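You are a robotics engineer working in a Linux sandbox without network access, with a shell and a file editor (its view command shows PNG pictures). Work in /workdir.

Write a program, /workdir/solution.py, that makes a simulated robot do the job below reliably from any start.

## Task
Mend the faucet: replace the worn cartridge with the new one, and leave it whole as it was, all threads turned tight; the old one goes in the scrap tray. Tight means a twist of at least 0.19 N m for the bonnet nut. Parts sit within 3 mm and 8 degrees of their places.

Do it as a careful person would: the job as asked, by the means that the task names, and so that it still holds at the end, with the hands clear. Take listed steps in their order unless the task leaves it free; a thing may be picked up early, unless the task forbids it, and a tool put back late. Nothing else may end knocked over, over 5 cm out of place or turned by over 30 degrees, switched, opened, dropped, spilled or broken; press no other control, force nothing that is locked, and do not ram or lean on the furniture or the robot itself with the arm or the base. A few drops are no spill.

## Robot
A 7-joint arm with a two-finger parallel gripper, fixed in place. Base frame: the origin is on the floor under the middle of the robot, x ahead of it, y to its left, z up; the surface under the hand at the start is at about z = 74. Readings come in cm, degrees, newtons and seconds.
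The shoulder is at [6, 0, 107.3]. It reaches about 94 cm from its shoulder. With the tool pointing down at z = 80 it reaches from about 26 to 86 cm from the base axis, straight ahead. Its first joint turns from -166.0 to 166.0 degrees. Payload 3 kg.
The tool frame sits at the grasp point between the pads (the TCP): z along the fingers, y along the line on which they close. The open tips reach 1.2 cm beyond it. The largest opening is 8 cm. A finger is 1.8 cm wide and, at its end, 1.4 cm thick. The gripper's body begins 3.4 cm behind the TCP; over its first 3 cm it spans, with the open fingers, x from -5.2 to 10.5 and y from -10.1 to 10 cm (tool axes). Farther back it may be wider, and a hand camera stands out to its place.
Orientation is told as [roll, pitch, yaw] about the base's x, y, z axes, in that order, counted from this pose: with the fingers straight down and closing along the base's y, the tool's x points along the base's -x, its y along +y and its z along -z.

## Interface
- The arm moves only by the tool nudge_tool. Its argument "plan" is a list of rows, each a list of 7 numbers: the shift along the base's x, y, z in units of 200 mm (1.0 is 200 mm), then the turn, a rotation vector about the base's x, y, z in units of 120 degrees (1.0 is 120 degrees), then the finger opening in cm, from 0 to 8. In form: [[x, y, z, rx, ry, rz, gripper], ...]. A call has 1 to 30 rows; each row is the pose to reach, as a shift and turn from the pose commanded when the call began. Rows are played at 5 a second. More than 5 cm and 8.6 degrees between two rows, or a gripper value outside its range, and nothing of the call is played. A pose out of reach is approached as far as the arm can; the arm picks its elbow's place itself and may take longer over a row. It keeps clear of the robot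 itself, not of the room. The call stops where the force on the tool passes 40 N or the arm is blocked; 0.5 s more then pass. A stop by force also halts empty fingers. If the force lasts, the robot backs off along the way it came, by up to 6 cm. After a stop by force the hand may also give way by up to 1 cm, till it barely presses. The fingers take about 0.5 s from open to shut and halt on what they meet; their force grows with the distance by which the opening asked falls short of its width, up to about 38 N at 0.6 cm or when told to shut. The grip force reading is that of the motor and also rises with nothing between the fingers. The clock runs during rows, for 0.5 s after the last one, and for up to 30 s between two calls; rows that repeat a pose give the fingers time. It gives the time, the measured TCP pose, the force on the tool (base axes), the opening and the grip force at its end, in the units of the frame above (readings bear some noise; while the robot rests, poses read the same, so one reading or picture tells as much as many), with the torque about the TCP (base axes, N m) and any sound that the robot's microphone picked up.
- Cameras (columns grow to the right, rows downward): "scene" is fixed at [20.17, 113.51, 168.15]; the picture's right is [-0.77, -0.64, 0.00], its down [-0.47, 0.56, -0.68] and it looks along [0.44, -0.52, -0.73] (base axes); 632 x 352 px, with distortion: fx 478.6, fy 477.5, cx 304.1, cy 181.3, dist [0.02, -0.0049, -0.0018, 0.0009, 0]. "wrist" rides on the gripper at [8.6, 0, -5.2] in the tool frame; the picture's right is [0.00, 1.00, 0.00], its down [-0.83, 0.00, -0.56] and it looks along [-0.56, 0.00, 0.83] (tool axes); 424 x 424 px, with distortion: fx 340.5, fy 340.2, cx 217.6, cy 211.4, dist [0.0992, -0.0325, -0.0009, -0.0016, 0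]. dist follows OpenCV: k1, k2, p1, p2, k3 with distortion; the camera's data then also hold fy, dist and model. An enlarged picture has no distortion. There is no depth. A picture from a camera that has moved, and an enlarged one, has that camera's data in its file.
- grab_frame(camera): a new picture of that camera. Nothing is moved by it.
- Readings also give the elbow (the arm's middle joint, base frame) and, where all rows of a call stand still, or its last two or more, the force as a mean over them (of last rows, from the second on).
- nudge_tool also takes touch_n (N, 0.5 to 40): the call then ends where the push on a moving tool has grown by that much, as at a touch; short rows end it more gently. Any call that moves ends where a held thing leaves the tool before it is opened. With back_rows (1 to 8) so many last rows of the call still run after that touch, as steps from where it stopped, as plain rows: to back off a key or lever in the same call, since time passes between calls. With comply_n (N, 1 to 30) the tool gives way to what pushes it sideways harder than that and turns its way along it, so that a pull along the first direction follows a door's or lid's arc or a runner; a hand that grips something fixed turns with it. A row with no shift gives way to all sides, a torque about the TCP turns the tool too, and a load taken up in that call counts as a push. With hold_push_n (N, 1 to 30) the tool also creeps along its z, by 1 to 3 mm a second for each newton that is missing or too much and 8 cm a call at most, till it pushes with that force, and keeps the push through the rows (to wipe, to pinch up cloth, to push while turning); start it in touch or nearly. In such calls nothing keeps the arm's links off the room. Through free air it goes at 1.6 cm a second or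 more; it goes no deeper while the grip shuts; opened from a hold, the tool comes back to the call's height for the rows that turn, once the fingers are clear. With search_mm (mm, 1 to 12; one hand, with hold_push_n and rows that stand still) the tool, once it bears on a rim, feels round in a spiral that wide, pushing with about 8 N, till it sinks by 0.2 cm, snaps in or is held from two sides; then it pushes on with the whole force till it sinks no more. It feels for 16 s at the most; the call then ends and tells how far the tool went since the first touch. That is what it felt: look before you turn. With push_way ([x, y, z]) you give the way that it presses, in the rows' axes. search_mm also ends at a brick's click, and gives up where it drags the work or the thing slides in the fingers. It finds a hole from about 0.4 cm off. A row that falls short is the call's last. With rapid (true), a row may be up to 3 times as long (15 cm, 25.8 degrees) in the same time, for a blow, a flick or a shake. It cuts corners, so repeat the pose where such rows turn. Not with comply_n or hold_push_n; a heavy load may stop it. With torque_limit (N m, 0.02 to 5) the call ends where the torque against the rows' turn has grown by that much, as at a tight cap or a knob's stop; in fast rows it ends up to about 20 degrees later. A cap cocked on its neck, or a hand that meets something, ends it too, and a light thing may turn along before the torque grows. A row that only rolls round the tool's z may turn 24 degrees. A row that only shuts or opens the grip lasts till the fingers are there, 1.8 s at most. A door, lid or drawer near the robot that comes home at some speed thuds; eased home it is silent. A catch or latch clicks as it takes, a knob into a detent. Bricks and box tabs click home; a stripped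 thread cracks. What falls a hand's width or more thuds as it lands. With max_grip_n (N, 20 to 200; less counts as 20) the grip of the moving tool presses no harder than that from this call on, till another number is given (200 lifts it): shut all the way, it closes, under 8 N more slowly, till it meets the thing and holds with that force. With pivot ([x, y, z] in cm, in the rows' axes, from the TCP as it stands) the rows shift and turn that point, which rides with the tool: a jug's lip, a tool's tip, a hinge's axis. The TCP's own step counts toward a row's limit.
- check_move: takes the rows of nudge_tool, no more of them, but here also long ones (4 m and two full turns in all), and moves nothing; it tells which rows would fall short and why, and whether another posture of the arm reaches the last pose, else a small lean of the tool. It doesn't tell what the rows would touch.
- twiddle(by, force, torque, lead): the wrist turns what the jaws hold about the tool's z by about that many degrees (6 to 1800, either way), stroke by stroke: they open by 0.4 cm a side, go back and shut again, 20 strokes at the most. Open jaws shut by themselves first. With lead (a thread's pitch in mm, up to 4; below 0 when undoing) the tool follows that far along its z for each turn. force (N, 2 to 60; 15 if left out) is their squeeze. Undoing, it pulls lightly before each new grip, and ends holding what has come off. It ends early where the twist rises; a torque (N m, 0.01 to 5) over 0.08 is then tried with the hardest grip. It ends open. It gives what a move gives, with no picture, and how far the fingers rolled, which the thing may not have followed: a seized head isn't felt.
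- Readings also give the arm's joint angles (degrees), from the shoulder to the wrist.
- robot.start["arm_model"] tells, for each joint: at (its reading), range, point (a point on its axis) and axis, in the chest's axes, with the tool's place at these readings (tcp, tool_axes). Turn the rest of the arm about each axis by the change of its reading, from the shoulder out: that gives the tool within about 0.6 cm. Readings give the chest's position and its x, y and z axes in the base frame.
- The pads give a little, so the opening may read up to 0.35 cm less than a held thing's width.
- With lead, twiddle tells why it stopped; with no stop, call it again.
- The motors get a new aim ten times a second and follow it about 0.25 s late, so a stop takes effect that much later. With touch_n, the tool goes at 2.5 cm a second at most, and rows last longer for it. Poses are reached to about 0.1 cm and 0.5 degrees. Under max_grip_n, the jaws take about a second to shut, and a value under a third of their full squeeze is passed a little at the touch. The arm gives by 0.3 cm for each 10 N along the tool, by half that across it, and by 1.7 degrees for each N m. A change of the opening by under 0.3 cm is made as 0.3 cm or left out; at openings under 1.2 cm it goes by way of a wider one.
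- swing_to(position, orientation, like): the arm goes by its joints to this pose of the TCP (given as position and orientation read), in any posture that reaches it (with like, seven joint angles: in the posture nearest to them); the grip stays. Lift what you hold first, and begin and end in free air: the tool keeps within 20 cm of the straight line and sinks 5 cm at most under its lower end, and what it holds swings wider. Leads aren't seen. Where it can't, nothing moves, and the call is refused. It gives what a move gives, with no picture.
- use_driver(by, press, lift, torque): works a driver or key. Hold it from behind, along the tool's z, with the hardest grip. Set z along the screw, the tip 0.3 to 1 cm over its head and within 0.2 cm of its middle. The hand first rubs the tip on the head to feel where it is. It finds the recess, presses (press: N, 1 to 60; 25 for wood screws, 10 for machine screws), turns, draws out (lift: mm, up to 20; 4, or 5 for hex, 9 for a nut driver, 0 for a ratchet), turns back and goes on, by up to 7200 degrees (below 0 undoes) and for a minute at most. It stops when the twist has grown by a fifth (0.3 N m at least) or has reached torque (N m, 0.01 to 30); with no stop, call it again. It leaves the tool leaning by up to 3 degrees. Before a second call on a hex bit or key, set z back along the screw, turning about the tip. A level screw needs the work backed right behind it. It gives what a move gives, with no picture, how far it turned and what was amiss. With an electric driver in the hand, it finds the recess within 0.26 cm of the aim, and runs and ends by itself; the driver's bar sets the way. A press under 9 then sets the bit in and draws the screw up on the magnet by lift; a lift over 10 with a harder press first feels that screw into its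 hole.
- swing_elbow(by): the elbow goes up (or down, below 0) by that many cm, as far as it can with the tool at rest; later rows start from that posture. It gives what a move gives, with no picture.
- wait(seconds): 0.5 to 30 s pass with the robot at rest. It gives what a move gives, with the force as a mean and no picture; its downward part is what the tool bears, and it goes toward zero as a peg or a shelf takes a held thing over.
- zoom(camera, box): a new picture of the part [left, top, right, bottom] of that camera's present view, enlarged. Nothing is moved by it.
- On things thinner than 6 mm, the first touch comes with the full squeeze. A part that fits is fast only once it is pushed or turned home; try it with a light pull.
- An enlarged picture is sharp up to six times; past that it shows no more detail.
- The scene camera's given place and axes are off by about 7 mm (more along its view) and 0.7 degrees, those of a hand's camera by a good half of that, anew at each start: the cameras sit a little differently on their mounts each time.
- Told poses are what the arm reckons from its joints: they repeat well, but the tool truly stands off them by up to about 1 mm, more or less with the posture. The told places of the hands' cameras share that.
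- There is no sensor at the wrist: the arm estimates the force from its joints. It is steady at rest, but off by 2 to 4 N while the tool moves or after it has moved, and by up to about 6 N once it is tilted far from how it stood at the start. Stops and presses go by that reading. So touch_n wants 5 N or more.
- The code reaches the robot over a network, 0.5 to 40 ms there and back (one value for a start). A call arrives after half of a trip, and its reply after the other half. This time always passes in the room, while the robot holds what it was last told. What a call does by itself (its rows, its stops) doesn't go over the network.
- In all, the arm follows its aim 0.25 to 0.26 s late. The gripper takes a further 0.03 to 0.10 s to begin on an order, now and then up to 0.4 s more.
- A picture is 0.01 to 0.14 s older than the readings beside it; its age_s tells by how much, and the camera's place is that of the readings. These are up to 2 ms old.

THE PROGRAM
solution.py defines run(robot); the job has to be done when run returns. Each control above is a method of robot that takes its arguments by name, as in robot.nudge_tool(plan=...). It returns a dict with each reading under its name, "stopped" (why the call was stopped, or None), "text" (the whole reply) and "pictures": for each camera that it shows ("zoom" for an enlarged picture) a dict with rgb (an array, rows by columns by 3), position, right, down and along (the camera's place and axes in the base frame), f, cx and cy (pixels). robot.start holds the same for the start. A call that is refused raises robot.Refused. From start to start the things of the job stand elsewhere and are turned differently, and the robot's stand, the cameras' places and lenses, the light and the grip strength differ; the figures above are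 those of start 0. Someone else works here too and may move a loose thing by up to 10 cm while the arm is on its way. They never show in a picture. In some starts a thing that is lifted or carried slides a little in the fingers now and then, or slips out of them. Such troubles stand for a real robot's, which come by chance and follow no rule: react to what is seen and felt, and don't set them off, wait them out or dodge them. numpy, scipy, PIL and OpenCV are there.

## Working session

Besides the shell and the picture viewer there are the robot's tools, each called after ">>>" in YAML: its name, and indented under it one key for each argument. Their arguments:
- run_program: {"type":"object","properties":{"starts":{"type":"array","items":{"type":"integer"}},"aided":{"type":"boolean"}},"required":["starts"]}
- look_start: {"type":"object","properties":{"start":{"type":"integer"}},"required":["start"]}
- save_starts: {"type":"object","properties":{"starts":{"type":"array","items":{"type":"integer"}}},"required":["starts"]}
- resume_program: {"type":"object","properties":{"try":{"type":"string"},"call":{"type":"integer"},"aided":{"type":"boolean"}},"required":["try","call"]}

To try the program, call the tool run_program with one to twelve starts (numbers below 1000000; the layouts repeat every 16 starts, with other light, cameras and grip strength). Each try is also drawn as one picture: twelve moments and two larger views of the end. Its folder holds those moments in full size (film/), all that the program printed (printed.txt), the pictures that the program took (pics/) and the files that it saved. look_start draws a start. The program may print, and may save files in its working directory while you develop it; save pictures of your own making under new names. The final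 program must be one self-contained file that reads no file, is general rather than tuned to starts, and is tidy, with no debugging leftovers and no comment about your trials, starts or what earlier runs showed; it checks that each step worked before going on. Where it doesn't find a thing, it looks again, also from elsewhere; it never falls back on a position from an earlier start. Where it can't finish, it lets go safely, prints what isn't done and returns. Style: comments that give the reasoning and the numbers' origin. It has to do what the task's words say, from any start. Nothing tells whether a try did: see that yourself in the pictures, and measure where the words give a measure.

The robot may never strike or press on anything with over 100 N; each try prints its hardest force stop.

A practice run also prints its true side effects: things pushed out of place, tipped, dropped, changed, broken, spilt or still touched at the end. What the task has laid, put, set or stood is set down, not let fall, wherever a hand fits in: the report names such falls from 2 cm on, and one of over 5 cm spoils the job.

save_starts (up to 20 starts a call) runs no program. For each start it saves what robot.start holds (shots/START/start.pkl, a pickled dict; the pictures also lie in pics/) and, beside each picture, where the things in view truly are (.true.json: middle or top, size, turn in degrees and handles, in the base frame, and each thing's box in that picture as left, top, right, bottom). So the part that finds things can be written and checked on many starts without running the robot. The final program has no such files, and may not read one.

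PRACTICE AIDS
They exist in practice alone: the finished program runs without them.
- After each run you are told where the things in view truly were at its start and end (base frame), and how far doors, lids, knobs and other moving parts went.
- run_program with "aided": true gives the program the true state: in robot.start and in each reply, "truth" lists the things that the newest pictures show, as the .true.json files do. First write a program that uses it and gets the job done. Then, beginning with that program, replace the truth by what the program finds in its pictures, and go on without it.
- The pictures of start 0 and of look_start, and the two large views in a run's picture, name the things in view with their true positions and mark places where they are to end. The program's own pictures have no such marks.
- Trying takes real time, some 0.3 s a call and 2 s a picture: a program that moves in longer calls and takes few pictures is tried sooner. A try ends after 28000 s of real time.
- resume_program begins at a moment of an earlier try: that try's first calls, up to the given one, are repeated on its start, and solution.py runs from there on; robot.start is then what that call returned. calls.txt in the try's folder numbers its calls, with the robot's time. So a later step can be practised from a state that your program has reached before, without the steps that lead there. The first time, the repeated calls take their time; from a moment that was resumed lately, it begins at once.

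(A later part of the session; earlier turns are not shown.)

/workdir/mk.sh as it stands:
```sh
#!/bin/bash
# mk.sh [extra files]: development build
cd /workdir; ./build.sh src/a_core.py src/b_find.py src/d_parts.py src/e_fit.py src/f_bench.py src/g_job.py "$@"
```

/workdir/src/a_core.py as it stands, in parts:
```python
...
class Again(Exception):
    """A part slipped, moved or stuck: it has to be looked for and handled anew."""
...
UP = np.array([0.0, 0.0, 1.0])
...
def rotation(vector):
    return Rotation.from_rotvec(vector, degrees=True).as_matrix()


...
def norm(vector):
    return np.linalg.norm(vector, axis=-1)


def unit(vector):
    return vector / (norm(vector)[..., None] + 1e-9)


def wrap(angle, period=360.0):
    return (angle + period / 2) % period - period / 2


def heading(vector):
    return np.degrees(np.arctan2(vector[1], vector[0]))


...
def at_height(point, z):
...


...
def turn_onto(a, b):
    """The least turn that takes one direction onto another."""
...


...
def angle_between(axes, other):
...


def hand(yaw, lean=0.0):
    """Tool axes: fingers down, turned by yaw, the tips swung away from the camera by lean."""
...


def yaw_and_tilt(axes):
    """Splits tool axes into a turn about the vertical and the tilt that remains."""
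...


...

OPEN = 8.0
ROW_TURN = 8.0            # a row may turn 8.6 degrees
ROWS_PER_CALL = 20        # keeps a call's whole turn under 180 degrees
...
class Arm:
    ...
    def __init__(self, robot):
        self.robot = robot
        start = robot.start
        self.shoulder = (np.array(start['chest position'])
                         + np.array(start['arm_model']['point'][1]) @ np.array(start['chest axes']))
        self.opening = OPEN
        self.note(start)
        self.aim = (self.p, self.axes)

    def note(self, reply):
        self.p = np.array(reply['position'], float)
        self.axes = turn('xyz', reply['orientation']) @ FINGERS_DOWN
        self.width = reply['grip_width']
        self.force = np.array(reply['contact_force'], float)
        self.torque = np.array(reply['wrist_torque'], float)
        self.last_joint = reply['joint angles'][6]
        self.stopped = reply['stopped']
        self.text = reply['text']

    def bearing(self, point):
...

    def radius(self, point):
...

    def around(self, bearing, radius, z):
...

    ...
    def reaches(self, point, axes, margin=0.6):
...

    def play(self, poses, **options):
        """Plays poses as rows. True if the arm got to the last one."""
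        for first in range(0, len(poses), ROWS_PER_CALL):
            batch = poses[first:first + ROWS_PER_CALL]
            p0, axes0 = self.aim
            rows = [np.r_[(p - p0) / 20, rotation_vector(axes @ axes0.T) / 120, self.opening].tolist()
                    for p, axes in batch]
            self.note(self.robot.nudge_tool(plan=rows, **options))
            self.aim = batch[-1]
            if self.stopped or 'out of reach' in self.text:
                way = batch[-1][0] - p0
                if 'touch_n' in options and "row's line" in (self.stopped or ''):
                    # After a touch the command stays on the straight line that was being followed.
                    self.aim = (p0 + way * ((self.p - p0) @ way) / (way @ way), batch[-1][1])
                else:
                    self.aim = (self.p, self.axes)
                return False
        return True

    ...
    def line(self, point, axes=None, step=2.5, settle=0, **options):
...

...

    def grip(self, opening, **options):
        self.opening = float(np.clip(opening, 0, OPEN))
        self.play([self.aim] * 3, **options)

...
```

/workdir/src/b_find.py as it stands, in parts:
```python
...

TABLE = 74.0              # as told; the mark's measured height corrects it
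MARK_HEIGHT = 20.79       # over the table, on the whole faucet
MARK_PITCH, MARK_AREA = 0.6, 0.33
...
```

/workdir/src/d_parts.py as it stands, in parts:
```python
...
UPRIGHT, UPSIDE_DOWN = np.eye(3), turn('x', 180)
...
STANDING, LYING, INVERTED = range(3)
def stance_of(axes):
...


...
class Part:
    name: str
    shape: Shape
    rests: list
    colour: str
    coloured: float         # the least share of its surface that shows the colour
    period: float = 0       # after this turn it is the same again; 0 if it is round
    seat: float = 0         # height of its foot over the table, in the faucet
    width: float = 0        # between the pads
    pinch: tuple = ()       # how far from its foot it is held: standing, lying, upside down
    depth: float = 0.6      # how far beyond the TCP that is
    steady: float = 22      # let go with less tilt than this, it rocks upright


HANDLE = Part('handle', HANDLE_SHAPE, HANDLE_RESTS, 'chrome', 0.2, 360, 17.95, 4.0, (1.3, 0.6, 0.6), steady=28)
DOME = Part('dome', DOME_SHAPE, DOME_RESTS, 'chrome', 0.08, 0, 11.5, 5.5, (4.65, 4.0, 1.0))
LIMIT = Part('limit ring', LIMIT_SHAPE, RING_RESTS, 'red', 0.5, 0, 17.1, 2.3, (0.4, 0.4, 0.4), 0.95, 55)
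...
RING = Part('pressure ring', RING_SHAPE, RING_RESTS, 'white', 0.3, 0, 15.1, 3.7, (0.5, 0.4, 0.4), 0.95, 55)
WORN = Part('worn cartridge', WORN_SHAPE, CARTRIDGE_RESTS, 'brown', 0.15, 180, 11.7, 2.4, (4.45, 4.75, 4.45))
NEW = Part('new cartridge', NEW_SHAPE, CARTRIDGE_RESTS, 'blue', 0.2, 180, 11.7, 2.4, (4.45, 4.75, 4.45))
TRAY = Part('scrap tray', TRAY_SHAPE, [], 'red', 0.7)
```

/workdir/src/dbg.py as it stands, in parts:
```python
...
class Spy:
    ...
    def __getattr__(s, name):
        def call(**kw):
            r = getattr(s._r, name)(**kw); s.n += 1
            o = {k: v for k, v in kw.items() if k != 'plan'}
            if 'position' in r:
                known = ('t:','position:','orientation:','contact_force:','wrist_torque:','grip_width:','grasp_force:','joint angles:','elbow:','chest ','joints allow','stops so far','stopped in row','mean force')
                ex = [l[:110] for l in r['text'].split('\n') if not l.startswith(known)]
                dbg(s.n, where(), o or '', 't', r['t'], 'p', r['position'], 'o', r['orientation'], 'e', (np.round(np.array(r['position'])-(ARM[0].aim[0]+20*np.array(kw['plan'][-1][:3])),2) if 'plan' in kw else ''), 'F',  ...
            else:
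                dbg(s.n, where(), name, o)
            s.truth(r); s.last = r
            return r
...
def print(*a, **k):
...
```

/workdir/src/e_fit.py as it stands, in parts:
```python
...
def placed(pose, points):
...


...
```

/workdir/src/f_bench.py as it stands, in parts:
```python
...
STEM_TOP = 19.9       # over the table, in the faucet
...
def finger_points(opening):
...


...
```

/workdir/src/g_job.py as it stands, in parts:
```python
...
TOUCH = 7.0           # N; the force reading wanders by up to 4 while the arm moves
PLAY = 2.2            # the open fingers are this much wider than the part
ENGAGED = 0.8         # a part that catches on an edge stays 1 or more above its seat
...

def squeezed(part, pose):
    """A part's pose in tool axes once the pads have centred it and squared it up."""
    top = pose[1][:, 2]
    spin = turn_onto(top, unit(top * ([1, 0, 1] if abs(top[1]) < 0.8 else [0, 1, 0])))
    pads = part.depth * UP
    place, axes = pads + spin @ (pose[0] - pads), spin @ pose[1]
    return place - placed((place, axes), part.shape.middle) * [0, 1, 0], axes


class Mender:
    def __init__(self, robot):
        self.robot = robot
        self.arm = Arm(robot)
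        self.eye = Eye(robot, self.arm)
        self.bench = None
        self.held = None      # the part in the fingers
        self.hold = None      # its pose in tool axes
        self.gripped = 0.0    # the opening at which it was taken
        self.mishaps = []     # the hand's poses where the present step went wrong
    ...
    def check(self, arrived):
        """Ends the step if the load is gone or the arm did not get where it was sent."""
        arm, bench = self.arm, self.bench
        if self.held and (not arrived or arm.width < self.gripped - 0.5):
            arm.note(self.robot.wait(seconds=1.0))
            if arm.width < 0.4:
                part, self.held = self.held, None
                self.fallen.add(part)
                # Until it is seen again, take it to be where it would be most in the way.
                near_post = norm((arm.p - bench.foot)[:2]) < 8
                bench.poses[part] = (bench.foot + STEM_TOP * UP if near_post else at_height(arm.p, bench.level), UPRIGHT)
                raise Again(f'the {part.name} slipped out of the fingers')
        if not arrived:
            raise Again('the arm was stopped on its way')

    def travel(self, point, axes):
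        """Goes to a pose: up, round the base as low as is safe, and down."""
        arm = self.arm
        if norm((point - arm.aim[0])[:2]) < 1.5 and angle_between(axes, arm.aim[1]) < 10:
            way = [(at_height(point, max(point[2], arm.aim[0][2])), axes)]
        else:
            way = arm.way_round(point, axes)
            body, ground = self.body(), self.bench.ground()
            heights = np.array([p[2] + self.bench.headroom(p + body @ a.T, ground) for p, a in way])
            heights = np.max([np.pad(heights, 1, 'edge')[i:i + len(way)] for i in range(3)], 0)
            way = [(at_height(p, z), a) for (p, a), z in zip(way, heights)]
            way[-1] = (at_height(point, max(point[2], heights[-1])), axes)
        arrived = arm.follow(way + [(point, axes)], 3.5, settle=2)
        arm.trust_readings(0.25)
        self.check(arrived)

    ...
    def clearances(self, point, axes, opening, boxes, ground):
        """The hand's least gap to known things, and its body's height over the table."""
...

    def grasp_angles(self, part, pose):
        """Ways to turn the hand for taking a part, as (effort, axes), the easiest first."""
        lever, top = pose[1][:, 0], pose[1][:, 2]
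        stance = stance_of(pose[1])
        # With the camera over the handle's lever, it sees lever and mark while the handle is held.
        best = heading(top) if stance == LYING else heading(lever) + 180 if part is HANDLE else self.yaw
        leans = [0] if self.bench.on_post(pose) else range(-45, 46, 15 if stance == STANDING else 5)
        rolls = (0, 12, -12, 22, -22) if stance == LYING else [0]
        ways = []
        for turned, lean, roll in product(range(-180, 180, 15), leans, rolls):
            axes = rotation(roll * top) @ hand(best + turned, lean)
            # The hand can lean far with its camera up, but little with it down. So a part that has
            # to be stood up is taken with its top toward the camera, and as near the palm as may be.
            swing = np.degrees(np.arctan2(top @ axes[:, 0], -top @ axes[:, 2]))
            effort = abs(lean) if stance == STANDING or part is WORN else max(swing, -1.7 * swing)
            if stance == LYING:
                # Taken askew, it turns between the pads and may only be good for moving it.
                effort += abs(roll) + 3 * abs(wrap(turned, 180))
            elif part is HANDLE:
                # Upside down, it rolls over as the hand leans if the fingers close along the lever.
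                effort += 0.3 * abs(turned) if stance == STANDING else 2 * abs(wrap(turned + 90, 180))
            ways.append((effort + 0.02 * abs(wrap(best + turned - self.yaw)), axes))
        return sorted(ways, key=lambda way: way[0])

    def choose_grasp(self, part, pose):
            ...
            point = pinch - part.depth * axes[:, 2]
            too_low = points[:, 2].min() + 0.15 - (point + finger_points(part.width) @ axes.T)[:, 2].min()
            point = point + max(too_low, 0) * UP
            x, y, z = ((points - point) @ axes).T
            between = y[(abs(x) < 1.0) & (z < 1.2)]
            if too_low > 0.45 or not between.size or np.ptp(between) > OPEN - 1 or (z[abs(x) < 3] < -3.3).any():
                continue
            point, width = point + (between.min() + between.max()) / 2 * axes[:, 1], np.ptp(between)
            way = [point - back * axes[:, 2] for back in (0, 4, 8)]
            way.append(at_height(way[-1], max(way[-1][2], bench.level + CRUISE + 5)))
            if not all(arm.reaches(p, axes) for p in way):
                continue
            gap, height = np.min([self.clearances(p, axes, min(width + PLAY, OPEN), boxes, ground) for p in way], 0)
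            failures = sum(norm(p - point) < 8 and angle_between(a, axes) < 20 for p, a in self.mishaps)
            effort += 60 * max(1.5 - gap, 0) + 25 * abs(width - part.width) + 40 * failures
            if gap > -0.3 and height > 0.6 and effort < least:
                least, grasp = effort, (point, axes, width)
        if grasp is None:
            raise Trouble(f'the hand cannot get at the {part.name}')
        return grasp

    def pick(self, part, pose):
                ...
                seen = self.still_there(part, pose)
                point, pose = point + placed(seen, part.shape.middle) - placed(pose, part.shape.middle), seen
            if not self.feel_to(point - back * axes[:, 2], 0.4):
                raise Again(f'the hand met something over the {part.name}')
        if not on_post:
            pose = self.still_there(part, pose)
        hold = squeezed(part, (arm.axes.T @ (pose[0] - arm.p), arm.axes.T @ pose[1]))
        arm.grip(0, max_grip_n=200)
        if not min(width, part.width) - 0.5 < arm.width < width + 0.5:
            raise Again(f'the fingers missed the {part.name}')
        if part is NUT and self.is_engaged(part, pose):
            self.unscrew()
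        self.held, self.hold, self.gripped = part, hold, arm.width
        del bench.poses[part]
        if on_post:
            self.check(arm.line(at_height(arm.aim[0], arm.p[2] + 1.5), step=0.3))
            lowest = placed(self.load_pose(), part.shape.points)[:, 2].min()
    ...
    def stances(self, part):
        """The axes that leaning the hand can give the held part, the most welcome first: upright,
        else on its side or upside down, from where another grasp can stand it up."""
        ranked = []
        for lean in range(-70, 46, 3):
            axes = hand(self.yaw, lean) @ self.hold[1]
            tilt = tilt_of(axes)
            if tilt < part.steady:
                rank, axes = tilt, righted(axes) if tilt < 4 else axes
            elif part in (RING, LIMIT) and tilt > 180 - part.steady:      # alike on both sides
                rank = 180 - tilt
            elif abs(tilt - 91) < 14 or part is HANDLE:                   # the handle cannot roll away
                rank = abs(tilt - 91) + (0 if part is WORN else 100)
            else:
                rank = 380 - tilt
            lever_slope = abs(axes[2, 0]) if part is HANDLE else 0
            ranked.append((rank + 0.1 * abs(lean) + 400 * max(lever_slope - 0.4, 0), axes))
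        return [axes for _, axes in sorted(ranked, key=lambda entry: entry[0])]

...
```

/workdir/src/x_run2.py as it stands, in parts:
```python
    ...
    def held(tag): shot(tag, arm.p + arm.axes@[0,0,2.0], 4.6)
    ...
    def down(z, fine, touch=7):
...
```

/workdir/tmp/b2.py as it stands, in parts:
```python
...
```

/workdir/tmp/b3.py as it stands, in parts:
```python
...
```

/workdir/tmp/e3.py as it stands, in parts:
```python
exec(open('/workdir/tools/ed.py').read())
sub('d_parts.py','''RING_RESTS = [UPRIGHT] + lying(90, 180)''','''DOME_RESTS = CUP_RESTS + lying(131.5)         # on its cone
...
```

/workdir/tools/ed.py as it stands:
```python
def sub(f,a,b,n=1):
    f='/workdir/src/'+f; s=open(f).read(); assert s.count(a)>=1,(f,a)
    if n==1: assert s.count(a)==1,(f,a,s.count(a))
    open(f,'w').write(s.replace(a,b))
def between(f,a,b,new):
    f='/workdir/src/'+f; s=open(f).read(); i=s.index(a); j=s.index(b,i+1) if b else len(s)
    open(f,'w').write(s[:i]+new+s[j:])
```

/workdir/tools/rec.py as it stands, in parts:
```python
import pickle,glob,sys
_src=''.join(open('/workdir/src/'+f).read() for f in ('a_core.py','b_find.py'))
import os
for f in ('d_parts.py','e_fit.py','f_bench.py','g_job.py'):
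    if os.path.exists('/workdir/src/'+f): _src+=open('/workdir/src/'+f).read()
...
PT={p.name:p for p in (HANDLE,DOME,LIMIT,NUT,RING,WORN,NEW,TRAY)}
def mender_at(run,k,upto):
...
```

View /workdir/tmp/m.png

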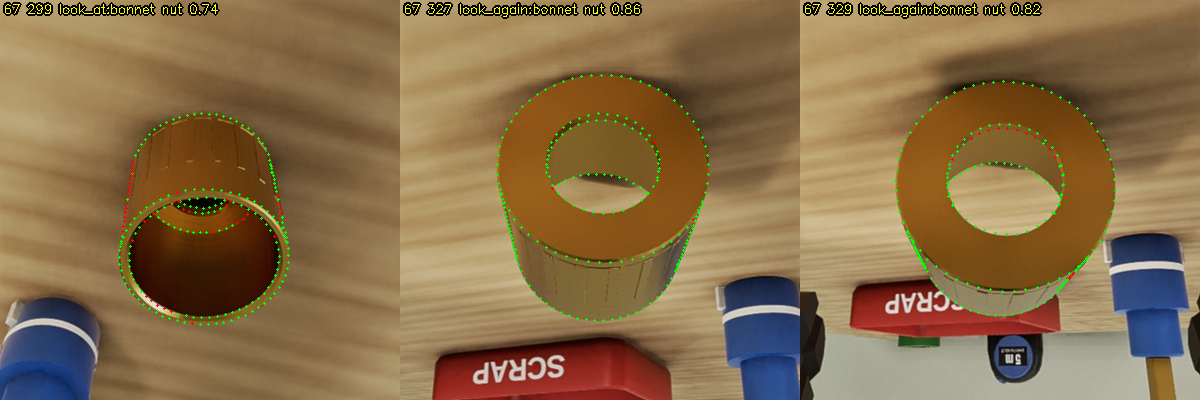

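```bash
cd /workdir; grep -ho "row [0-9]*: [a-z][^;]*;" runs/0[23]*/log.txt | sed 's/row [0-9]*: //' | sort | uniq -c; grep -l "out of reach" runs/02[0-9]*/log.txt; grep -h "out of reach" runs/02[0-9]*/log.txt runs/031_start6[4679]/log.txt | cut -c1-150 | head -12
```

```text
     14 joint 1 at its end (1 is at the shoulder);
      1 joint 6 at its end (1 is at the shoulder);
     13 the arm is stretched;
      2 the arm was blocked (hand on something outside);
      2 the arm was blocked;
    175 the arm would meet the robot's body;
    465 the force on the tool changed by as much as was asked;
     29 the held thing left the tool;
      6 the torque grew by the amount asked;
247 follow<line<_tumble<_trial<one  t 412.5 p [65.88, 19.94, 85.6] o [0.2, 46.2, 13.8] e [-0.11 -0.07 -0.  ] F [1.7, 0.0, -0.4] Tz -0.31 w 4.74 33.9  
271 follow<line<_tumble<_trial<one  t 454.7 p [65.74, 17.99, 85.43] o [-0.1, 50.0, 33.9] e [-0.25 -0.03  0.05] F [-0.6, -0.1, 1.3] Tz -0.22 w 3.56 34.
316 follow<line<_tumble<_trial<one  t 585.5 p [41.98, 51.87, 85.63] o [0.1, 47.8, 71.5] e [-0.02 -0.12  0.04] F [-0.9, -2.2, 0.9] Tz -0.11 w 2.16 42.2
818 follow<travel<face<search<locate<_trial<one  t 1354.7 p [68.07, 36.8, 89.75] o [0.1, 0.0, 105.2] e [-3.88  1.88 -2.32] F [-0.9, -0.9, -1.9] Tz -0.
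820 follow<line<back_off<_trial<one  t 1357.1 p [68.24, 36.49, 92.69] o [0.1, 0.0, 104.5] e [ 0.14 -0.29 -1.02] F [-1.3, 0.1, -1.7] Tz -0.12 w 8.01 0.
154 follow<line<_tumble<_trial<one  t 269.1 p [40.06, 59.89, 86.18] o [0.0, 30.6, 66.0] e [ 0.05 -0.11 -0.04] F [-1.2, 0.6, 0.4] Tz -0.12 w 5.4 43.3  
330 follow<line<feel_to<pick<bring<_trial<one {'touch_n': 7.0} t 566.6 p [50.07, 16.87, 78.13] o [-0.1, -29.7, 21.7] e [-0.42 -0.22  1.07] F [-1.0, -1
442 follow<line<_tumble<_trial<one  t 753.6 p [25.93, 63.97, 86.14] o [0.0, 39.2, 45.4] e [-0.08 -0.04 -0.01] F [-1.2, -0.1, 2.3] Tz -0.1 w 2.29 43.2 
291 follow<line<_tumble<_trial<one  t 503.2 p [-23.98, 51.79, 85.53] o [0.4, 55.5, 115.5] e [ 0.02 -0.21  0.03] F [-3.9, 3.3, -1.9] Tz 0.01 w 4.68 36.
```

```bash
cd /workdir; grep -h "out of reach" runs/031_start6[4679]/log.txt | sed 's/ e \[.*out of reach, approached as far as the arm can//' | cut -c1-220; grep -n "pressure ring\|TUMBLED" runs/031_start66/log.txt | head -8 | cut -c1-160; awk '/^(39[0-9]|40[0-9]) /||/^   #/' runs/031_start66/log.txt | awk '/^390 /{f=1} /^400 /{f=0} f' | cut -c1-170
```

```text
247 follow<line<_tumble<_trial<one  t 412.5 p [65.88, 19.94, 85.6] o [0.2, 46.2, 13.8]: row 7 (row 7: the arm is stretched; short by 0.1 cm and 6.0 de
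271 follow<line<_tumble<_trial<one  t 454.7 p [65.74, 17.99, 85.43] o [-0.1, 50.0, 33.9]: row 8 (row 8: the arm is stretched; short by 0.2 cm and 7.0 de
316 follow<line<_tumble<_trial<one  t 585.5 p [41.98, 51.87, 85.63] o [0.1, 47.8, 71.5]: row 7 (row 7: the arm is stretched; short by 0.1 cm and 6.0 de
818 follow<travel<face<search<locate<_trial<one  t 1354.7 p [68.07, 36.8, 89.75] o [0.1, 0.0, 105.2]: row 2 (row 2: joint 1 at its end (1 is at the shoulder); short
820 follow<line<back_off<_trial<one  t 1357.1 p [68.24, 36.49, 92.69] o [0.1, 0.0, 104.5]: row 4 (row 4: joint 1 at its end (1 is at the shoulder); short
154 follow<line<_tumble<_trial<one  t 269.1 p [40.06, 59.89, 86.18] o [0.0, 30.6, 66.0]: row 5 (row 5: the arm is stretched; short by 0.1 cm and 9.0 de
330 follow<line<feel_to<pick<bring<_trial<one {'touch_n': 7.0} t 566.6 p [50.07, 16.87, 78.13] o [-0.1, -29.7, 21.7]: row 8 (row 8: joint 6 at its end (1 is at the shoulder); short
442 follow<line<_tumble<_trial<one  t 753.6 p [25.93, 63.97, 86.14] o [0.0, 39.2, 45.4]: row 6 (row 6: the arm is stretched; short by 0.0 cm and 8.0 de
291 follow<line<_tumble<_trial<one  t 503.2 p [-23.98, 51.79, 85.53] o [0.4, 55.5, 115.5]: row 8 (row 8: the arm is stretched; short by 0.2 cm and 4.0 de
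91:   # TUMBLED handle the handle slipped out of the fingers
374:   # TUMBLED dome the dome slipped out of the fingers
477:         T pressure ring [65.0, 35.0, 89.5] yaw -90.0 tilt 0
485:         T pressure ring [65.1, 35.0, 89.5] yaw -90.0 tilt 0
494:   # TUMBLED limit ring the arm was stopped on its way
587:         T pressure ring [65.0, 35.0, 89.5] yaw -90.0 tilt 0
590:         T pressure ring [65.1, 34.9, 89.7] yaw -88.0 tilt 0
593:   # TUMBLED bonnet nut the arm was stopped on its way
390 check<travel<set_down<park<bring<_trial<one {'seconds': 1.0} t 733.5 p [45.88, 56.1, 87.2] o [0.1, -0.1, 0.0] e  F [-0.7, -1.0, -3.5] Tz 0.01 w 0.83 41.9  
391 follow<line<feel_to<set_down<park<bring<_trial {'touch_n': 7.0} t 736.1 p [45.94, 56.07, 83.39] o [0.1, -0.1, 0.0] e [ 0.05  0.   -0.01] F [0.3, -1.9, -2.3] Tz 0.11 w
392 check<feel_to<set_down<park<bring<_trial<one {'seconds': 1.0} t 737.6 p [45.93, 56.08, 83.42] o [0.1, -0.1, 0.0] e  F [0.3, -1.9, -2.3] Tz 0.11 w 0.83 42.3  
393 follow<line<feel_to<set_down<park<bring<_trial {'touch_n': 7.0} t 740.7 p [45.93, 56.05, 82.02] o [0.1, -0.1, 0.0] e [ 0.04 -0.02  1.32] F [-0.1, -1.3, -1.8] Tz 0.08 
394 check<feel_to<set_down<park<bring<_trial<one {'seconds': 1.0} t 742.2 p [45.93, 56.05, 82.02] o [0.1, -0.1, 0.0] e  F [0.0, -1.6, -2.0] Tz 0.07 w 0.83 42.2  
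395 follow<line<rise<let_go<set_down<park<bring  t 742.9 p [45.87, 56.05, 82.12] o [0.1, -0.1, 0.0] e [-0.02 -0.02  0.05] F [-1.5, -0.6, -2.2] Tz -0.01 w 0.83 42.0  
396 check<rise<let_go<set_down<park<bring<_trial {'seconds': 1.0} t 744.4 p [45.91, 56.06, 82.1] o [0.1, -0.1, 0.0] e  F [-1.7, -0.4, -2.7] Tz -0.04 w 0.83 42.1  
397 grip<let_go<set_down<park<bring<_trial<one  t 745.7 p [45.91, 56.05, 82.1] o [0.1, -0.1, 0.0] e [ 0.02 -0.02  0.03] F [-1.7, -0.4, -2.1] Tz -0.04 w 3.04 0.0  
398 follow<line<rise<let_go<set_down<park<bring  t 746.8 p [45.9, 56.05, 86.11] o [0.1, -0.1, 0.0] e [ 0.01 -0.02  0.01] F [-0.3, -1.1, -2.4] Tz -0.03 w 3.04 0.0  
399 follow<travel<face<locate<bring<_trial<one  t 749.6 p [44.36, 53.77, 88.43] o [0.1, 0.0, 54.4] e [ 0.04 -0.04 -0.06] F [-1.0, -1.7, -2.1] Tz 0.03 w 8.01 0.2  
```

```bash
cd /workdir; sed -n 570,612p runs/031_start66/log.txt | grep -v "^[0-9]* zoom" | cut -c1-215 | sed 's/<bring<_trial<one//; s/follow<//' 
```

```text
         T bonnet nut [65.0, 35.0, 88.4] yaw 150.0 tilt 0
368 line<unscrew<pick<_trial<one {'touch_n': 7.0} t 691.1 p [64.98, 35.03, 91.05] o [0.0, 0.1, -159.2] e [-0.05  0.05 -0.96] F [-0.1, -0.6, -2.6] Tz -0.02 w 4.68 42.3 STOP stopped in row 5: the force on the t
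369 line<unscrew<pick<_trial<one  t 691.8 p [64.98, 35.03, 91.05] o [0.0, 0.1, -159.2] e [-0.05  0.05  0.04] F [0.0, -0.9, -2.5] Tz -0.01 w 4.68 42.4  
370 grip<grip_nut<unscrew<pick<_trial<one  t 693.1 p [64.98, 35.03, 91.05] o [0.0, 0.1, -159.2] e [-0.05  0.05  0.04] F [-0.1, -1.2, -2.4] Tz -0.04 w 6.97 0.0  
371 arc<grip_nut<unscrew<pick<_trial<one  t 697.6 p [65.03, 35.0, 91.0] o [0.2, 0.0, 54.9] e [-0.01  0.02 -0.01] F [-0.7, 0.0, -0.7] Tz -0.02 w 6.97 0.1  
372 arc<grip_nut<unscrew<pick<_trial<one  t 700.7 p [64.97, 35.01, 91.01] o [0.0, -0.2, -39.3] e [-0.07  0.03 -0.  ] F [-1.2, -0.5, -3.0] Tz -0.05 w 6.97 0.0  
373 grip<grip_nut<unscrew<pick<_trial<one {'max_grip_n': 200} t 702.0 p [64.99, 35.03, 91.01] o [-0.2, 0.1, -39.3] e [-0.03  0.04 -0.  ] F [-0.4, 0.1, -1.9] Tz -0.04 w 4.63 41.4  
         T bonnet nut [65.0, 35.0, 88.4] yaw 151.0 tilt 0
374 roll<unscrew<pick<_trial<one  t 704.1 p [64.99, 35.03, 91.02] o [-0.2, 0.1, -7.3] e [-0.03  0.04  0.01] F [-0.7, -0.1, -2.7] Tz -0.01 w 4.63 42.0  
         T bonnet nut [65.0, 35.0, 88.4] yaw -177.0 tilt 0
375 roll<unscrew<pick<_trial<one  t 708.7 p [65.04, 35.02, 91.06] o [0.0, 0.2, 152.6] e [ 0.02  0.03 -0.03] F [-0.1, -0.4, -1.2] Tz -0.02 w 4.63 42.1  
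         T bonnet nut [65.0, 35.0, 88.4] yaw -17.0 tilt 0
376 roll<unscrew<pick<_trial<one  t 710.4 p [65.05, 34.99, 91.12] o [0.0, 0.1, -159.0] e [0.03 0.   0.01] F [-0.8, 0.1, -1.5] Tz 0.04 w 4.63 41.3  
         T bonnet nut [65.0, 35.0, 88.5] yaw 31.0 tilt 0
377 line<unscrew<pick<_trial<one {'touch_n': 7.0} t 712.9 p [65.06, 34.97, 92.11] o [0.1, 0.2, -159.2] e [ 0.04 -0.02 -0.  ] F [-0.8, -1.1, -4.5] Tz -0.24 w 4.63 42.0  
         T bonnet nut [65.1, 35.0, 89.5] yaw 31.0 tilt 0
378 line<pick<_trial<one  t 714.4 p [65.06, 34.96, 93.67] o [0.1, 0.2, -159.2] e [ 0.04 -0.03  0.06] F [-2.9, 0.0, -1.5] Tz -0.1 w 4.68 0.0  
         T pressure ring [65.0, 35.0, 89.5] yaw -90.0 tilt 0
         T bonnet nut [65.0, 35.0, 88.4] yaw 33.0 tilt 0
379 line<rise<pick<_trial<one  t 714.8 p [65.06, 34.97, 93.91] o [0.1, 0.2, -159.3] e [ 0.04 -0.02 -6.55] F [-2.1, 0.1, -1.9] Tz -0.23 w 1.04 42.3 STOP stopped in row 1: the held thing left the tool; the comm
         T pressure ring [65.1, 34.9, 89.7] yaw -88.0 tilt 0
         T worn cartridge [65.0, 35.0, 90.0] yaw -87.0 tilt 0
380 check<rise<pick<_trial<one {'seconds': 1.0} t 716.3 p [65.06, 34.97, 93.91] o [0.1, 0.2, -159.4] e  F [-1.8, -0.9, -1.9] Tz -0.25 w 1.04 41.9  
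   # TUMBLED bonnet nut the arm was stopped on its way
381 line<back_off<_trial<one  t 717.0 p [65.04, 34.94, 94.48] o [0.1, 0.1, -159.6] e [-0.02 -0.03 -0.43] F [-1.3, -1.1, -4.5] Tz -0.21 w 1.01 42.0  
         T pressure ring [65.0, 34.9, 90.3] yaw -88.0 tilt 0
         T bonnet nut [65.0, 35.0, 88.7] yaw 33.0 tilt 0
         T worn cartridge [65.0, 34.9, 90.6] yaw -87.0 tilt 0
382 check<measure_load<g<set_down<park<bring<_trial {'seconds': 1.0} t 718.5 p [65.08, 34.94, 94.9] o [0.1, 0.2, -159.4] e  F [0.6, -1.0, -1.0] Tz 0.04 w 0.83 42.0  
         T pressure ring [65.0, 34.9, 90.7] yaw -86.0 tilt 0
         T bonnet nut [65.0, 35.0, 89.1] yaw 36.0 tilt 0
         T worn cartridge [65.0, 34.9, 91.0] yaw -68.0 tilt 0
   # measure_load bonnet nut 0.51 at [64.66 34.84 93.41] tilt 10.5 yaw 111.7 err [-0.34 -0.16  4.31] tilt 0 pinch [-0.79 -0.03 -1.13] 0.25/0.51
   # choose_placing bonnet nut [46.   56.   74.01] tilt 0 hand yaw -0 tilt [  0.65 -10.25   0.  ]
384 travel<set_down<park  t 723.3 p [54.41, 48.5, 87.9] o [0.5, -5.7, 81.8] e [-0.01  0.01 -0.08] F [0.4, -1.0, -3.8] Tz 0.01 w 0.83 41.6  
         T pressure ring [54.4, 48.9, 83.7] yaw 155.0 tilt 6
         T bonnet nut [54.5, 49.1, 82.2] yaw -83.0 tilt 6
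         T worn cartridge [54.4, 48.9, 84.0] yaw 173.0 tilt 6
385 travel<set_down<park  t 726.6 p [45.32, 56.01, 87.71] o [0.8, -10.3, 0.1] e [ 0.02 -0.03 -0.03] F [-1.1, -1.1, -3.6] Tz 0.05 w 0.83 41.9  
         T pressure ring [46.1, 56.1, 83.6] yaw 74.0 tilt 10
         T bonnet nut [46.4, 56.0, 82.0] yaw -164.0 tilt 10
         T worn cartridge [46.0, 56.1, 83.9] yaw 91.0 tilt 10
```

```bash
cd /workdir; cat > tmp/e4.py <<'EOF'
exec(open('/workdir/tools/ed.py').read())
# posture
sub('a_core.py','''        self.last_joint = reply['joint angles'][6]
        self.stopped = reply['stopped']
        self.text = reply['text']
''','''        self.joints = reply['joint angles']
        self.stopped = reply['stopped']
        self.text = reply['text']
        self.fell_short = 'out of reach' in self.text
''')
sub('a_core.py','''            if self.stopped or 'out of reach' in self.text:
''','''            if self.stopped or self.fell_short:
                self.cramped |= self.fell_short
''')
sub('a_core.py','''        self.opening = OPEN
        self.note(start)
''','''        self.opening = OPEN
        self.cramped = False      # a move has fallen short since the posture was last renewed
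        self.note(start)
''')
sub('a_core.py','''    def grip(self, opening, **options):''','''    def unwind(self, bearing):
        """Goes high and takes the plain posture, elbow up. The arm picks its elbow's place itself,
        and over many moves it can wind its first and third joints against each other to their ends."""
        self.line(self.p + 12 * UP, self.axes)
        self.line(self.around(self.bearing(self.p), min(self.radius(self.p), 62), TABLE + 36))
        with suppress(self.robot.Refused):
            self.note(self.robot.swing_to(position=self.around(bearing, 62, TABLE + 36).tolist(),
                                          orientation=[0, 0, bearing], like=[bearing, 15, 0, 95, 0, 70, 0]))
        self.aim, self.cramped = (self.p, self.axes), False

    def grip(self, opening, **options):''')
sub('a_core.py','''OPEN = 8.0
''','''TABLE = 74.0              # as told; the faucet's measured height corrects it
OPEN = 8.0
''')
sub('b_find.py','''TABLE = 74.0              # as told; the mark's measured height corrects it
''','')
sub('g_job.py','''            way = [(at_height(point, max(point[2], arm.aim[0][2])), axes)]
        else:
''','''            way = [(at_height(point, max(point[2], arm.aim[0][2])), axes)]
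        else:
            if arm.cramped or abs(arm.joints[2]) > 90:
                arm.unwind(float(arm.bearing(self.bench.foot)))
''')
# a lost load
between('g_job.py','''        if self.held and (not arrived or''','''        if not arrived:
            raise Again('the arm was''','''        if self.held and (not arrived or arm.width < max(self.gripped - 0.5, SHUT)):
            arm.note(self.robot.wait(seconds=1.0))
            near_post = norm((arm.p - bench.foot)[:2]) < 8
            # On the post, fingers that lose a part close on the cartridge inside it.
            on_cartridge = (near_post and self.held not in (WORN, NEW)
                            and arm.width < min(self.gripped, self.held.width) - 0.5)
            if arm.width < SHUT or on_cartridge:
                part, self.held = self.held, None
                self.fallen.add(part)
                # Until it is seen again, take it to be where it would be most in the way.
                bench.poses[part] = (bench.foot + STEM_TOP * UP if near_post else at_height(arm.p, bench.level), UPRIGHT)
                raise Again(f'the {part.name} slipped out of the fingers')
            self.gripped = arm.width
''')
sub('g_job.py','''PLAY = 2.2 ''','''SHUT = 0.2            # empty fingers close further than this
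PLAY = 2.2 ''')
# spare pinch
sub('d_parts.py','''    steady: float = 22      # let go with less tilt than this, it rocks upright
''','''    steady: float = 22      # let go with less tilt than this, it rocks upright
    tail: tuple = ()        # a point on lever or stem, by which to move it when it lies in a corner
''')
sub('d_parts.py',"(1.3, 0.6, 0.6), steady=28)","(1.3, 0.6, 0.6),\n              steady=28, tail=(6.5, 0, 2.2))")
sub('d_parts.py',"(4.45, 4.75, 4.45))","(4.45, 4.75, 4.45),\n            tail=(0, 0, 7.0))",2)
sub('d_parts.py',"\n            tail=(0, 0, 7.0))\nTRAY","\n           tail=(0, 0, 7.0))\nTRAY")
between('g_job.py','def squeezed(','class Mender','''def squeezed(part, pose):
    """A part's pose in tool axes once the pads have squared it up and centred it."""
    top = pose[1][:, 2]
    spin = turn_onto(top, unit(top * ([1, 0, 1] if abs(top[1]) < 0.8 else [0, 1, 0])))
    pads = part.depth * UP
    place, axes = pads + spin @ (pose[0] - pads), spin @ pose[1]
    span = between_fingers(placed((place, axes), part.shape.points))
    return place - [0, np.mean(span), 0], axes


def between_fingers(points):
    """From where to where along the line of closing these points (tool axes) lie between the fingers."""
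    x, y, z = points.T
    y = y[(abs(x) < 1.0) & (z < 1.2)]
    return (y.min(), y.max()) if y.size else (0.0, 0.0)


''')
between('g_job.py','    def grasp_angles(','''            way = [point - back * axes[:, 2] for back in (0, 4, 8)]''','''    def grasp_options(self, part, pose):
        """Ways to take a part, as (effort, point between the pads, hand's axes), the easiest first."""
        lever, top = pose[1][:, 0], pose[1][:, 2]
        stance, on_post = stance_of(pose[1]), self.bench.on_post(pose)
        pinch = placed(pose, part.pinch[stance] * UP)
        # With the camera over the handle's lever, it sees lever and mark while the handle is held.
        best = heading(top) if stance == LYING else heading(lever) + 180 if part is HANDLE else self.yaw
        leans = [0] if on_post else range(-45, 46, 15 if stance == STANDING else 5)
        rolls = (0, 12, -12, 22, -22) if stance == LYING else [0]
        ways = []
        for turned, lean, roll in product(range(-180, 180, 15), leans, rolls):
            axes = rotation(roll * top) @ hand(best + turned, lean)
            # The hand can lean far with its camera up, but little with it down. So a part that has
            # to be stood up is taken with its top toward the camera, and as near the palm as may be.
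            swing = np.degrees(np.arctan2(top @ axes[:, 0], -top @ axes[:, 2]))
            effort = abs(lean) if stance == STANDING or part is WORN else max(swing, -1.7 * swing)
            if stance == LYING:
                # Taken askew, it turns between the pads and may only be good for moving it.
                effort += abs(roll) + 3 * abs(wrap(turned, 180))
            elif part is HANDLE:
                # Upside down, it rolls over as the hand leans if the fingers close along the lever.
                effort += 0.3 * abs(turned) if stance == STANDING else 2 * abs(wrap(turned + 90, 180))
            ways.append((effort + 0.02 * abs(wrap(best + turned - self.yaw)), pinch, axes))
        if part.tail and not on_post:
            tail = placed(pose, np.array(part.tail))
            ways += [(150 + abs(lean), tail, hand(heading(tail - pinch) + turned, lean))
                     for turned in (0, 180) for lean in range(-45, 46, 15)]
        return sorted(ways, key=lambda way: way[0])

    def choose_grasp(self, part, pose):
        """The hand's pose for taking a part, and the width that then lies between the fingers."""
        arm, bench = self.arm, self.bench
        boxes = bench.boxes([p for p, at in bench.poses.items() if p is part or bench.on_post(pose) and bench.on_post(at)])
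        ground = bench.ground()
        points = placed(pose, part.shape.points)
        least, grasp = np.inf, None
        for effort, pinch, axes in self.grasp_options(part, pose):
            if effort > least:
                break
            point = pinch - part.depth * axes[:, 2]
            too_low = points[:, 2].min() + 0.15 - (point + finger_points(part.width) @ axes.T)[:, 2].min()
            point = point + max(too_low, 0) * UP
            local = (points - point) @ axes
            span = between_fingers(local)
            point, width = point + np.mean(span) * axes[:, 1], np.ptp(span)
            meets_palm = (local[abs(local[:, 0]) < 3, 2] < -3.3).any()
            if too_low > 0.45 or meets_palm or not 0.5 < width < OPEN - 1:
                continue
''')
sub('g_job.py','''sum(norm(p - point) < 8 and angle_between(a, axes) < 20 for p, a in self.mishaps)
            effort += 60 * max(1.5 - gap, 0) + 25 * abs(width - part.width) + 40 * failures''','''sum(norm(p - point) < 4 and angle_between(a, axes) < 20 for p, a in self.mishaps)
            effort += 60 * max(1.5 - gap, 0) + 25 * max(width - part.width, 0) + 60 * failures''')
sub('g_job.py','''        if not min(width, part.width) - 0.5 < arm.width''','''        if not max(min(width, part.width) - 0.5, SHUT) < arm.width''')
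sub('dbg.py',"r['grasp_force'], ('STOP","r['grasp_force'], 'J', [round(j) for j in r['joint angles']], ('STOP")
EOF
python3 tmp/e4.py; sed -i 's/m.arm=Arm.__new__(Arm); vars(m.arm).update(s\[.arm.\]);/&/' tools/rec.py; python3 tmp/b3.py; python3 tmp/b2.py
```

```text
031_start66 handle [55.63 42.53 75.89] [48.94 40.12 75.64] (np.float64(-164.17384185106897), array([ 0., 30., -0.])) 1.2928329543076105 {'spout': np.float64(1.2)} foot [65.04 34.98 74.01] 179.98131896576933
031_start69 new cartridge [35.18 62.18 75.7 ] [39.69 64.09 76.23] (np.float64(-157.04411574645383), array([  0., -15.,   0.])) 2.3995715571121767 {'scrap tray': np.float64(-0.2)} foot [ 0.   69.94 73.92] 269.9992343740981
031_start67 bonnet nut [54.29 18.59 76.4 ] [50.52 17.1  77.02] (np.float64(21.56038608175257), array([ -0., -30.,  -0.])) 4.73852564117037 {} foot [56.6  49.49 74.06] 225.07241508920694
030_start62 handle 78 [ 0.98 56.95 76.25] t177 wrist 104 [ 0.  0. -0.] w 1.73 0.0s -> t158 wrist 85 [  0. -20.   0.] 0.1s
030_start62 dome 84 [10.02 70.03 85.42] t0 wrist 3 [0. 0. 0.] w 5.50 0.0s -> t0 wrist -10 [0. 0. 0.] 0.1s
030_start62 new cartridge 898 [-11.66  51.77  75.78] t91 wrist -35 [  0. -15.  -0.] w 1.00 1.4s -> t92 wrist 180 [  0. -14.   0.] 1.4s
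030_start49 new cartridge 560 [52.68 66.54 75.83] t91 wrist 101 [-12. -15.  -0.] w 2.39 0.1s -> t6 wrist 30 [-0. 70.  0.] 0.1s
030_start48 handle 82 [42.74 45.91 75.83] t89 wrist 77 [13. 34. -0.] w 4.33 0.1s -> t28 wrist 47 [ -0. -26.   0.] 0.2s
030_start58 handle 114 [53.2  34.76 75.96] t91 wrist 143 [ 0. 25. -0.] w 4.00 0.2s -> t91 wrist 0 [ 0. 25. -0.] 0.2s
030_start55 new cartridge 661 [46.18 20.98 75.79] t91 wrist 181 [ -0. -25.  -0.] w 2.39 0.1s -> t0 wrist -27 [-0. 66. -0.] 0.1s
030_start51 handle 161 [39.67 55.11 75.89] t90 wrist 49 [  0. -10.   0.] w 4.00 0.1s -> t91 wrist -0 [ -0. -11.  -0.] 0.1s
030_start51 handle 84 [38.73 49.02 76.6 ] t178 wrist 105 [0. 0. 0.] w 1.73 0.1s -> t156 wrist 85 [ -0. -23.  -0.] 0.1s
030_start58 handle 58 [70.16 45.01 92.  ] t3 wrist -35 [0. 0. 0.] w 3.99 0.0s -> t0 wrist -27 [-0.  3. -0.] 0.1s
030_start58 new cartridge 634 [82.7  31.42 73.93] t1 wrist -22 [ -0. -15.  -0.] w 2.40 0.0s -> t0 wrist -18 [  0. -16.  -0.] 0.1s
```

```bash
cd /workdir; cat > tmp/e5.py <<'EOF'
exec(open('/workdir/tools/ed.py').read())
sub('g_job.py','''            tail = placed(pose, np.array(part.tail))
            ways += [(150 + abs(lean), tail,''','''            # Taken by its tail it can only be moved, which costs one more handling.
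            tail, effort = placed(pose, np.array(part.tail)), min(way[0] for way in ways) + 90
            ways += [(effort + 0.3 * abs(lean), tail,''')
sub('g_job.py','400 * max(lever_slope - 0.4, 0)','100 * lever_slope')
EOF
python3 tmp/e5.py; python3 tmp/b3.py; python3 tmp/b2.py; ./mk.sh src/dbg.py src/dbg_state.py
```

```text
031_start66 handle [55.63 42.53 75.89] [48.94 40.12 75.64] (np.float64(-164.17384185106897), array([ 0., 30., -0.])) 1.2928329543076105 {'spout': np.float64(1.2)} foot [65.04 34.98 74.01] 179.98131896576933
031_start69 new cartridge [35.18 62.18 75.7 ] [39.69 64.09 76.23] (np.float64(-157.04411574645383), array([  0., -15.,   0.])) 2.3995715571121767 {'scrap tray': np.float64(-0.2)} foot [ 0.   69.94 73.92] 269.9992343740981
031_start67 bonnet nut [54.29 18.59 76.4 ] [50.52 17.1  77.02] (np.float64(21.56038608175257), array([ -0., -30.,  -0.])) 4.73852564117037 {} foot [56.6  49.49 74.06] 225.07241508920694
030_start62 handle 78 [ 0.98 56.95 76.25] t177 wrist 104 [ 0.  0. -0.] w 1.73 0.2s -> t179 wrist 85 [ 0.  1. -0.] 0.2s
030_start62 dome 84 [10.02 70.03 85.42] t0 wrist 3 [0. 0. 0.] w 5.50 0.0s -> t0 wrist -10 [0. 0. 0.] 0.1s
030_start62 new cartridge 898 [-11.66  51.77  75.78] t91 wrist -35 [  0. -15.  -0.] w 1.00 1.1s -> t92 wrist 180 [  0. -14.   0.] 1.1s
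030_start49 new cartridge 560 [52.68 66.54 75.83] t91 wrist 101 [-12. -15.  -0.] w 2.39 0.1s -> t6 wrist 30 [-0. 70.  0.] 0.1s
030_start48 handle 82 [42.74 45.91 75.83] t89 wrist 77 [13. 34. -0.] w 4.33 0.1s -> t28 wrist 47 [ -0. -26.   0.] 0.2s
030_start58 handle 114 [53.2  34.76 75.96] t91 wrist 143 [ 0. 25. -0.] w 4.00 0.2s -> t91 wrist 0 [ 0. 25. -0.] 0.3s
030_start55 new cartridge 661 [46.18 20.98 75.79] t91 wrist 181 [ -0. -25.  -0.] w 2.39 0.1s -> t0 wrist -27 [-0. 66. -0.] 0.1s
030_start51 handle 161 [39.67 55.11 75.89] t90 wrist 49 [  0. -10.   0.] w 4.00 0.1s -> t91 wrist -0 [ -0. -11.  -0.] 0.1s
030_start51 handle 84 [38.73 49.02 76.6 ] t178 wrist 36 [0. 0. 0.] w 4.01 0.1s -> t112 wrist -0 [-0. 67.  0.] 0.2s
030_start58 handle 58 [70.16 45.01 92.  ] t3 wrist -35 [0. 0. 0.] w 3.99 0.0s -> t0 wrist -27 [-0.  3. -0.] 0.1s
030_start58 new cartridge 634 [82.7  31.42 73.93] t1 wrist -22 [ -0. -15.  -0.] w 2.40 0.0s -> t0 wrist -18 [  0. -16.  -0.] 0.1s
built 1767 lines
```

```bash
cd /workdir; cat > tmp/b4.py <<'EOF'
exec(open('/workdir/tools/rec.py').read())
m,V=mender_at('031_start69',7,410); v=[v for v in V if v.info][-1]; part=PT[v.info[0]]; pose=v.info[1]; arm,bench=m.arm,m.bench
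print(bench.poses[TRAY][0],heading(bench.poses[TRAY][1][:,0]))
boxes=bench.boxes([part]); ground=bench.ground()
for e,pinch,axes in m.grasp_options(part,pose):
    if norm(pinch-placed(pose,np.array(part.tail)))<.01:
        p=pinch-0.6*axes[:,2]; print(round(e),p,np.round(yaw_and_tilt(axes)[0]),yaw_and_tilt(axes)[1].round(),arm.reaches(p,axes),np.round(m.clearances(p,axes,3.2,boxes,ground),1))
EOF
python3 tmp/b4.py
```

```text
[33.01 71.06 73.92] 180.0
138 [41.62 64.91 76.23] 23.0 [ 0.  0. -0.] True [0.1 5.7]
138 [41.62 64.91 76.23] -157.0 [ 0.  0. -0.] True [0.1 5.7]
142 [41.77 64.97 76.21] 23.0 [ 0. 15. -0.] True [-0.   4.2]
142 [41.48 64.85 76.21] 23.0 [ -0. -15.  -0.] True [0.3 2.9]
142 [41.48 64.85 76.21] -157.0 [ 0. 15. -0.] True [0.3 4.2]
142 [41.77 64.97 76.21] -157.0 [ -0. -15.  -0.] True [-0.   2.9]
147 [41.9  65.03 76.15] 23.0 [ 0. 30. -0.] False [-0.1  2.6]
147 [41.35 64.79 76.15] 23.0 [ -0. -30.  -0.] True [ 0.5 -0.1]
147 [41.35 64.79 76.15] -157.0 [ 0. 30. -0.] True [0.5 2.6]
147 [41.9  65.03 76.15] -157.0 [ -0. -30.  -0.] False [-0.1 -0.1]
151 [42.01 65.08 76.06] 23.0 [ 0. 45. -0.] False [-0.   0.9]
151 [41.23 64.75 76.06] 23.0 [ -0. -45.  -0.] True [-0.1 -2.9]
151 [41.23 64.75 76.06] -157.0 [ 0. 45. -0.] True [-0.1  0.9]
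151 [42.01 65.08 76.06] -157.0 [ -0. -45.  -0.] False [-0.  -2.9]
```

```bash
cd /workdir; sed -i 's/tail=(0, 0, 7.0)/tail=(0, 0, 7.4)/' src/d_parts.py; ./mk.sh src/dbg.py src/dbg_state.py
```

```text
built 1767 lines
```

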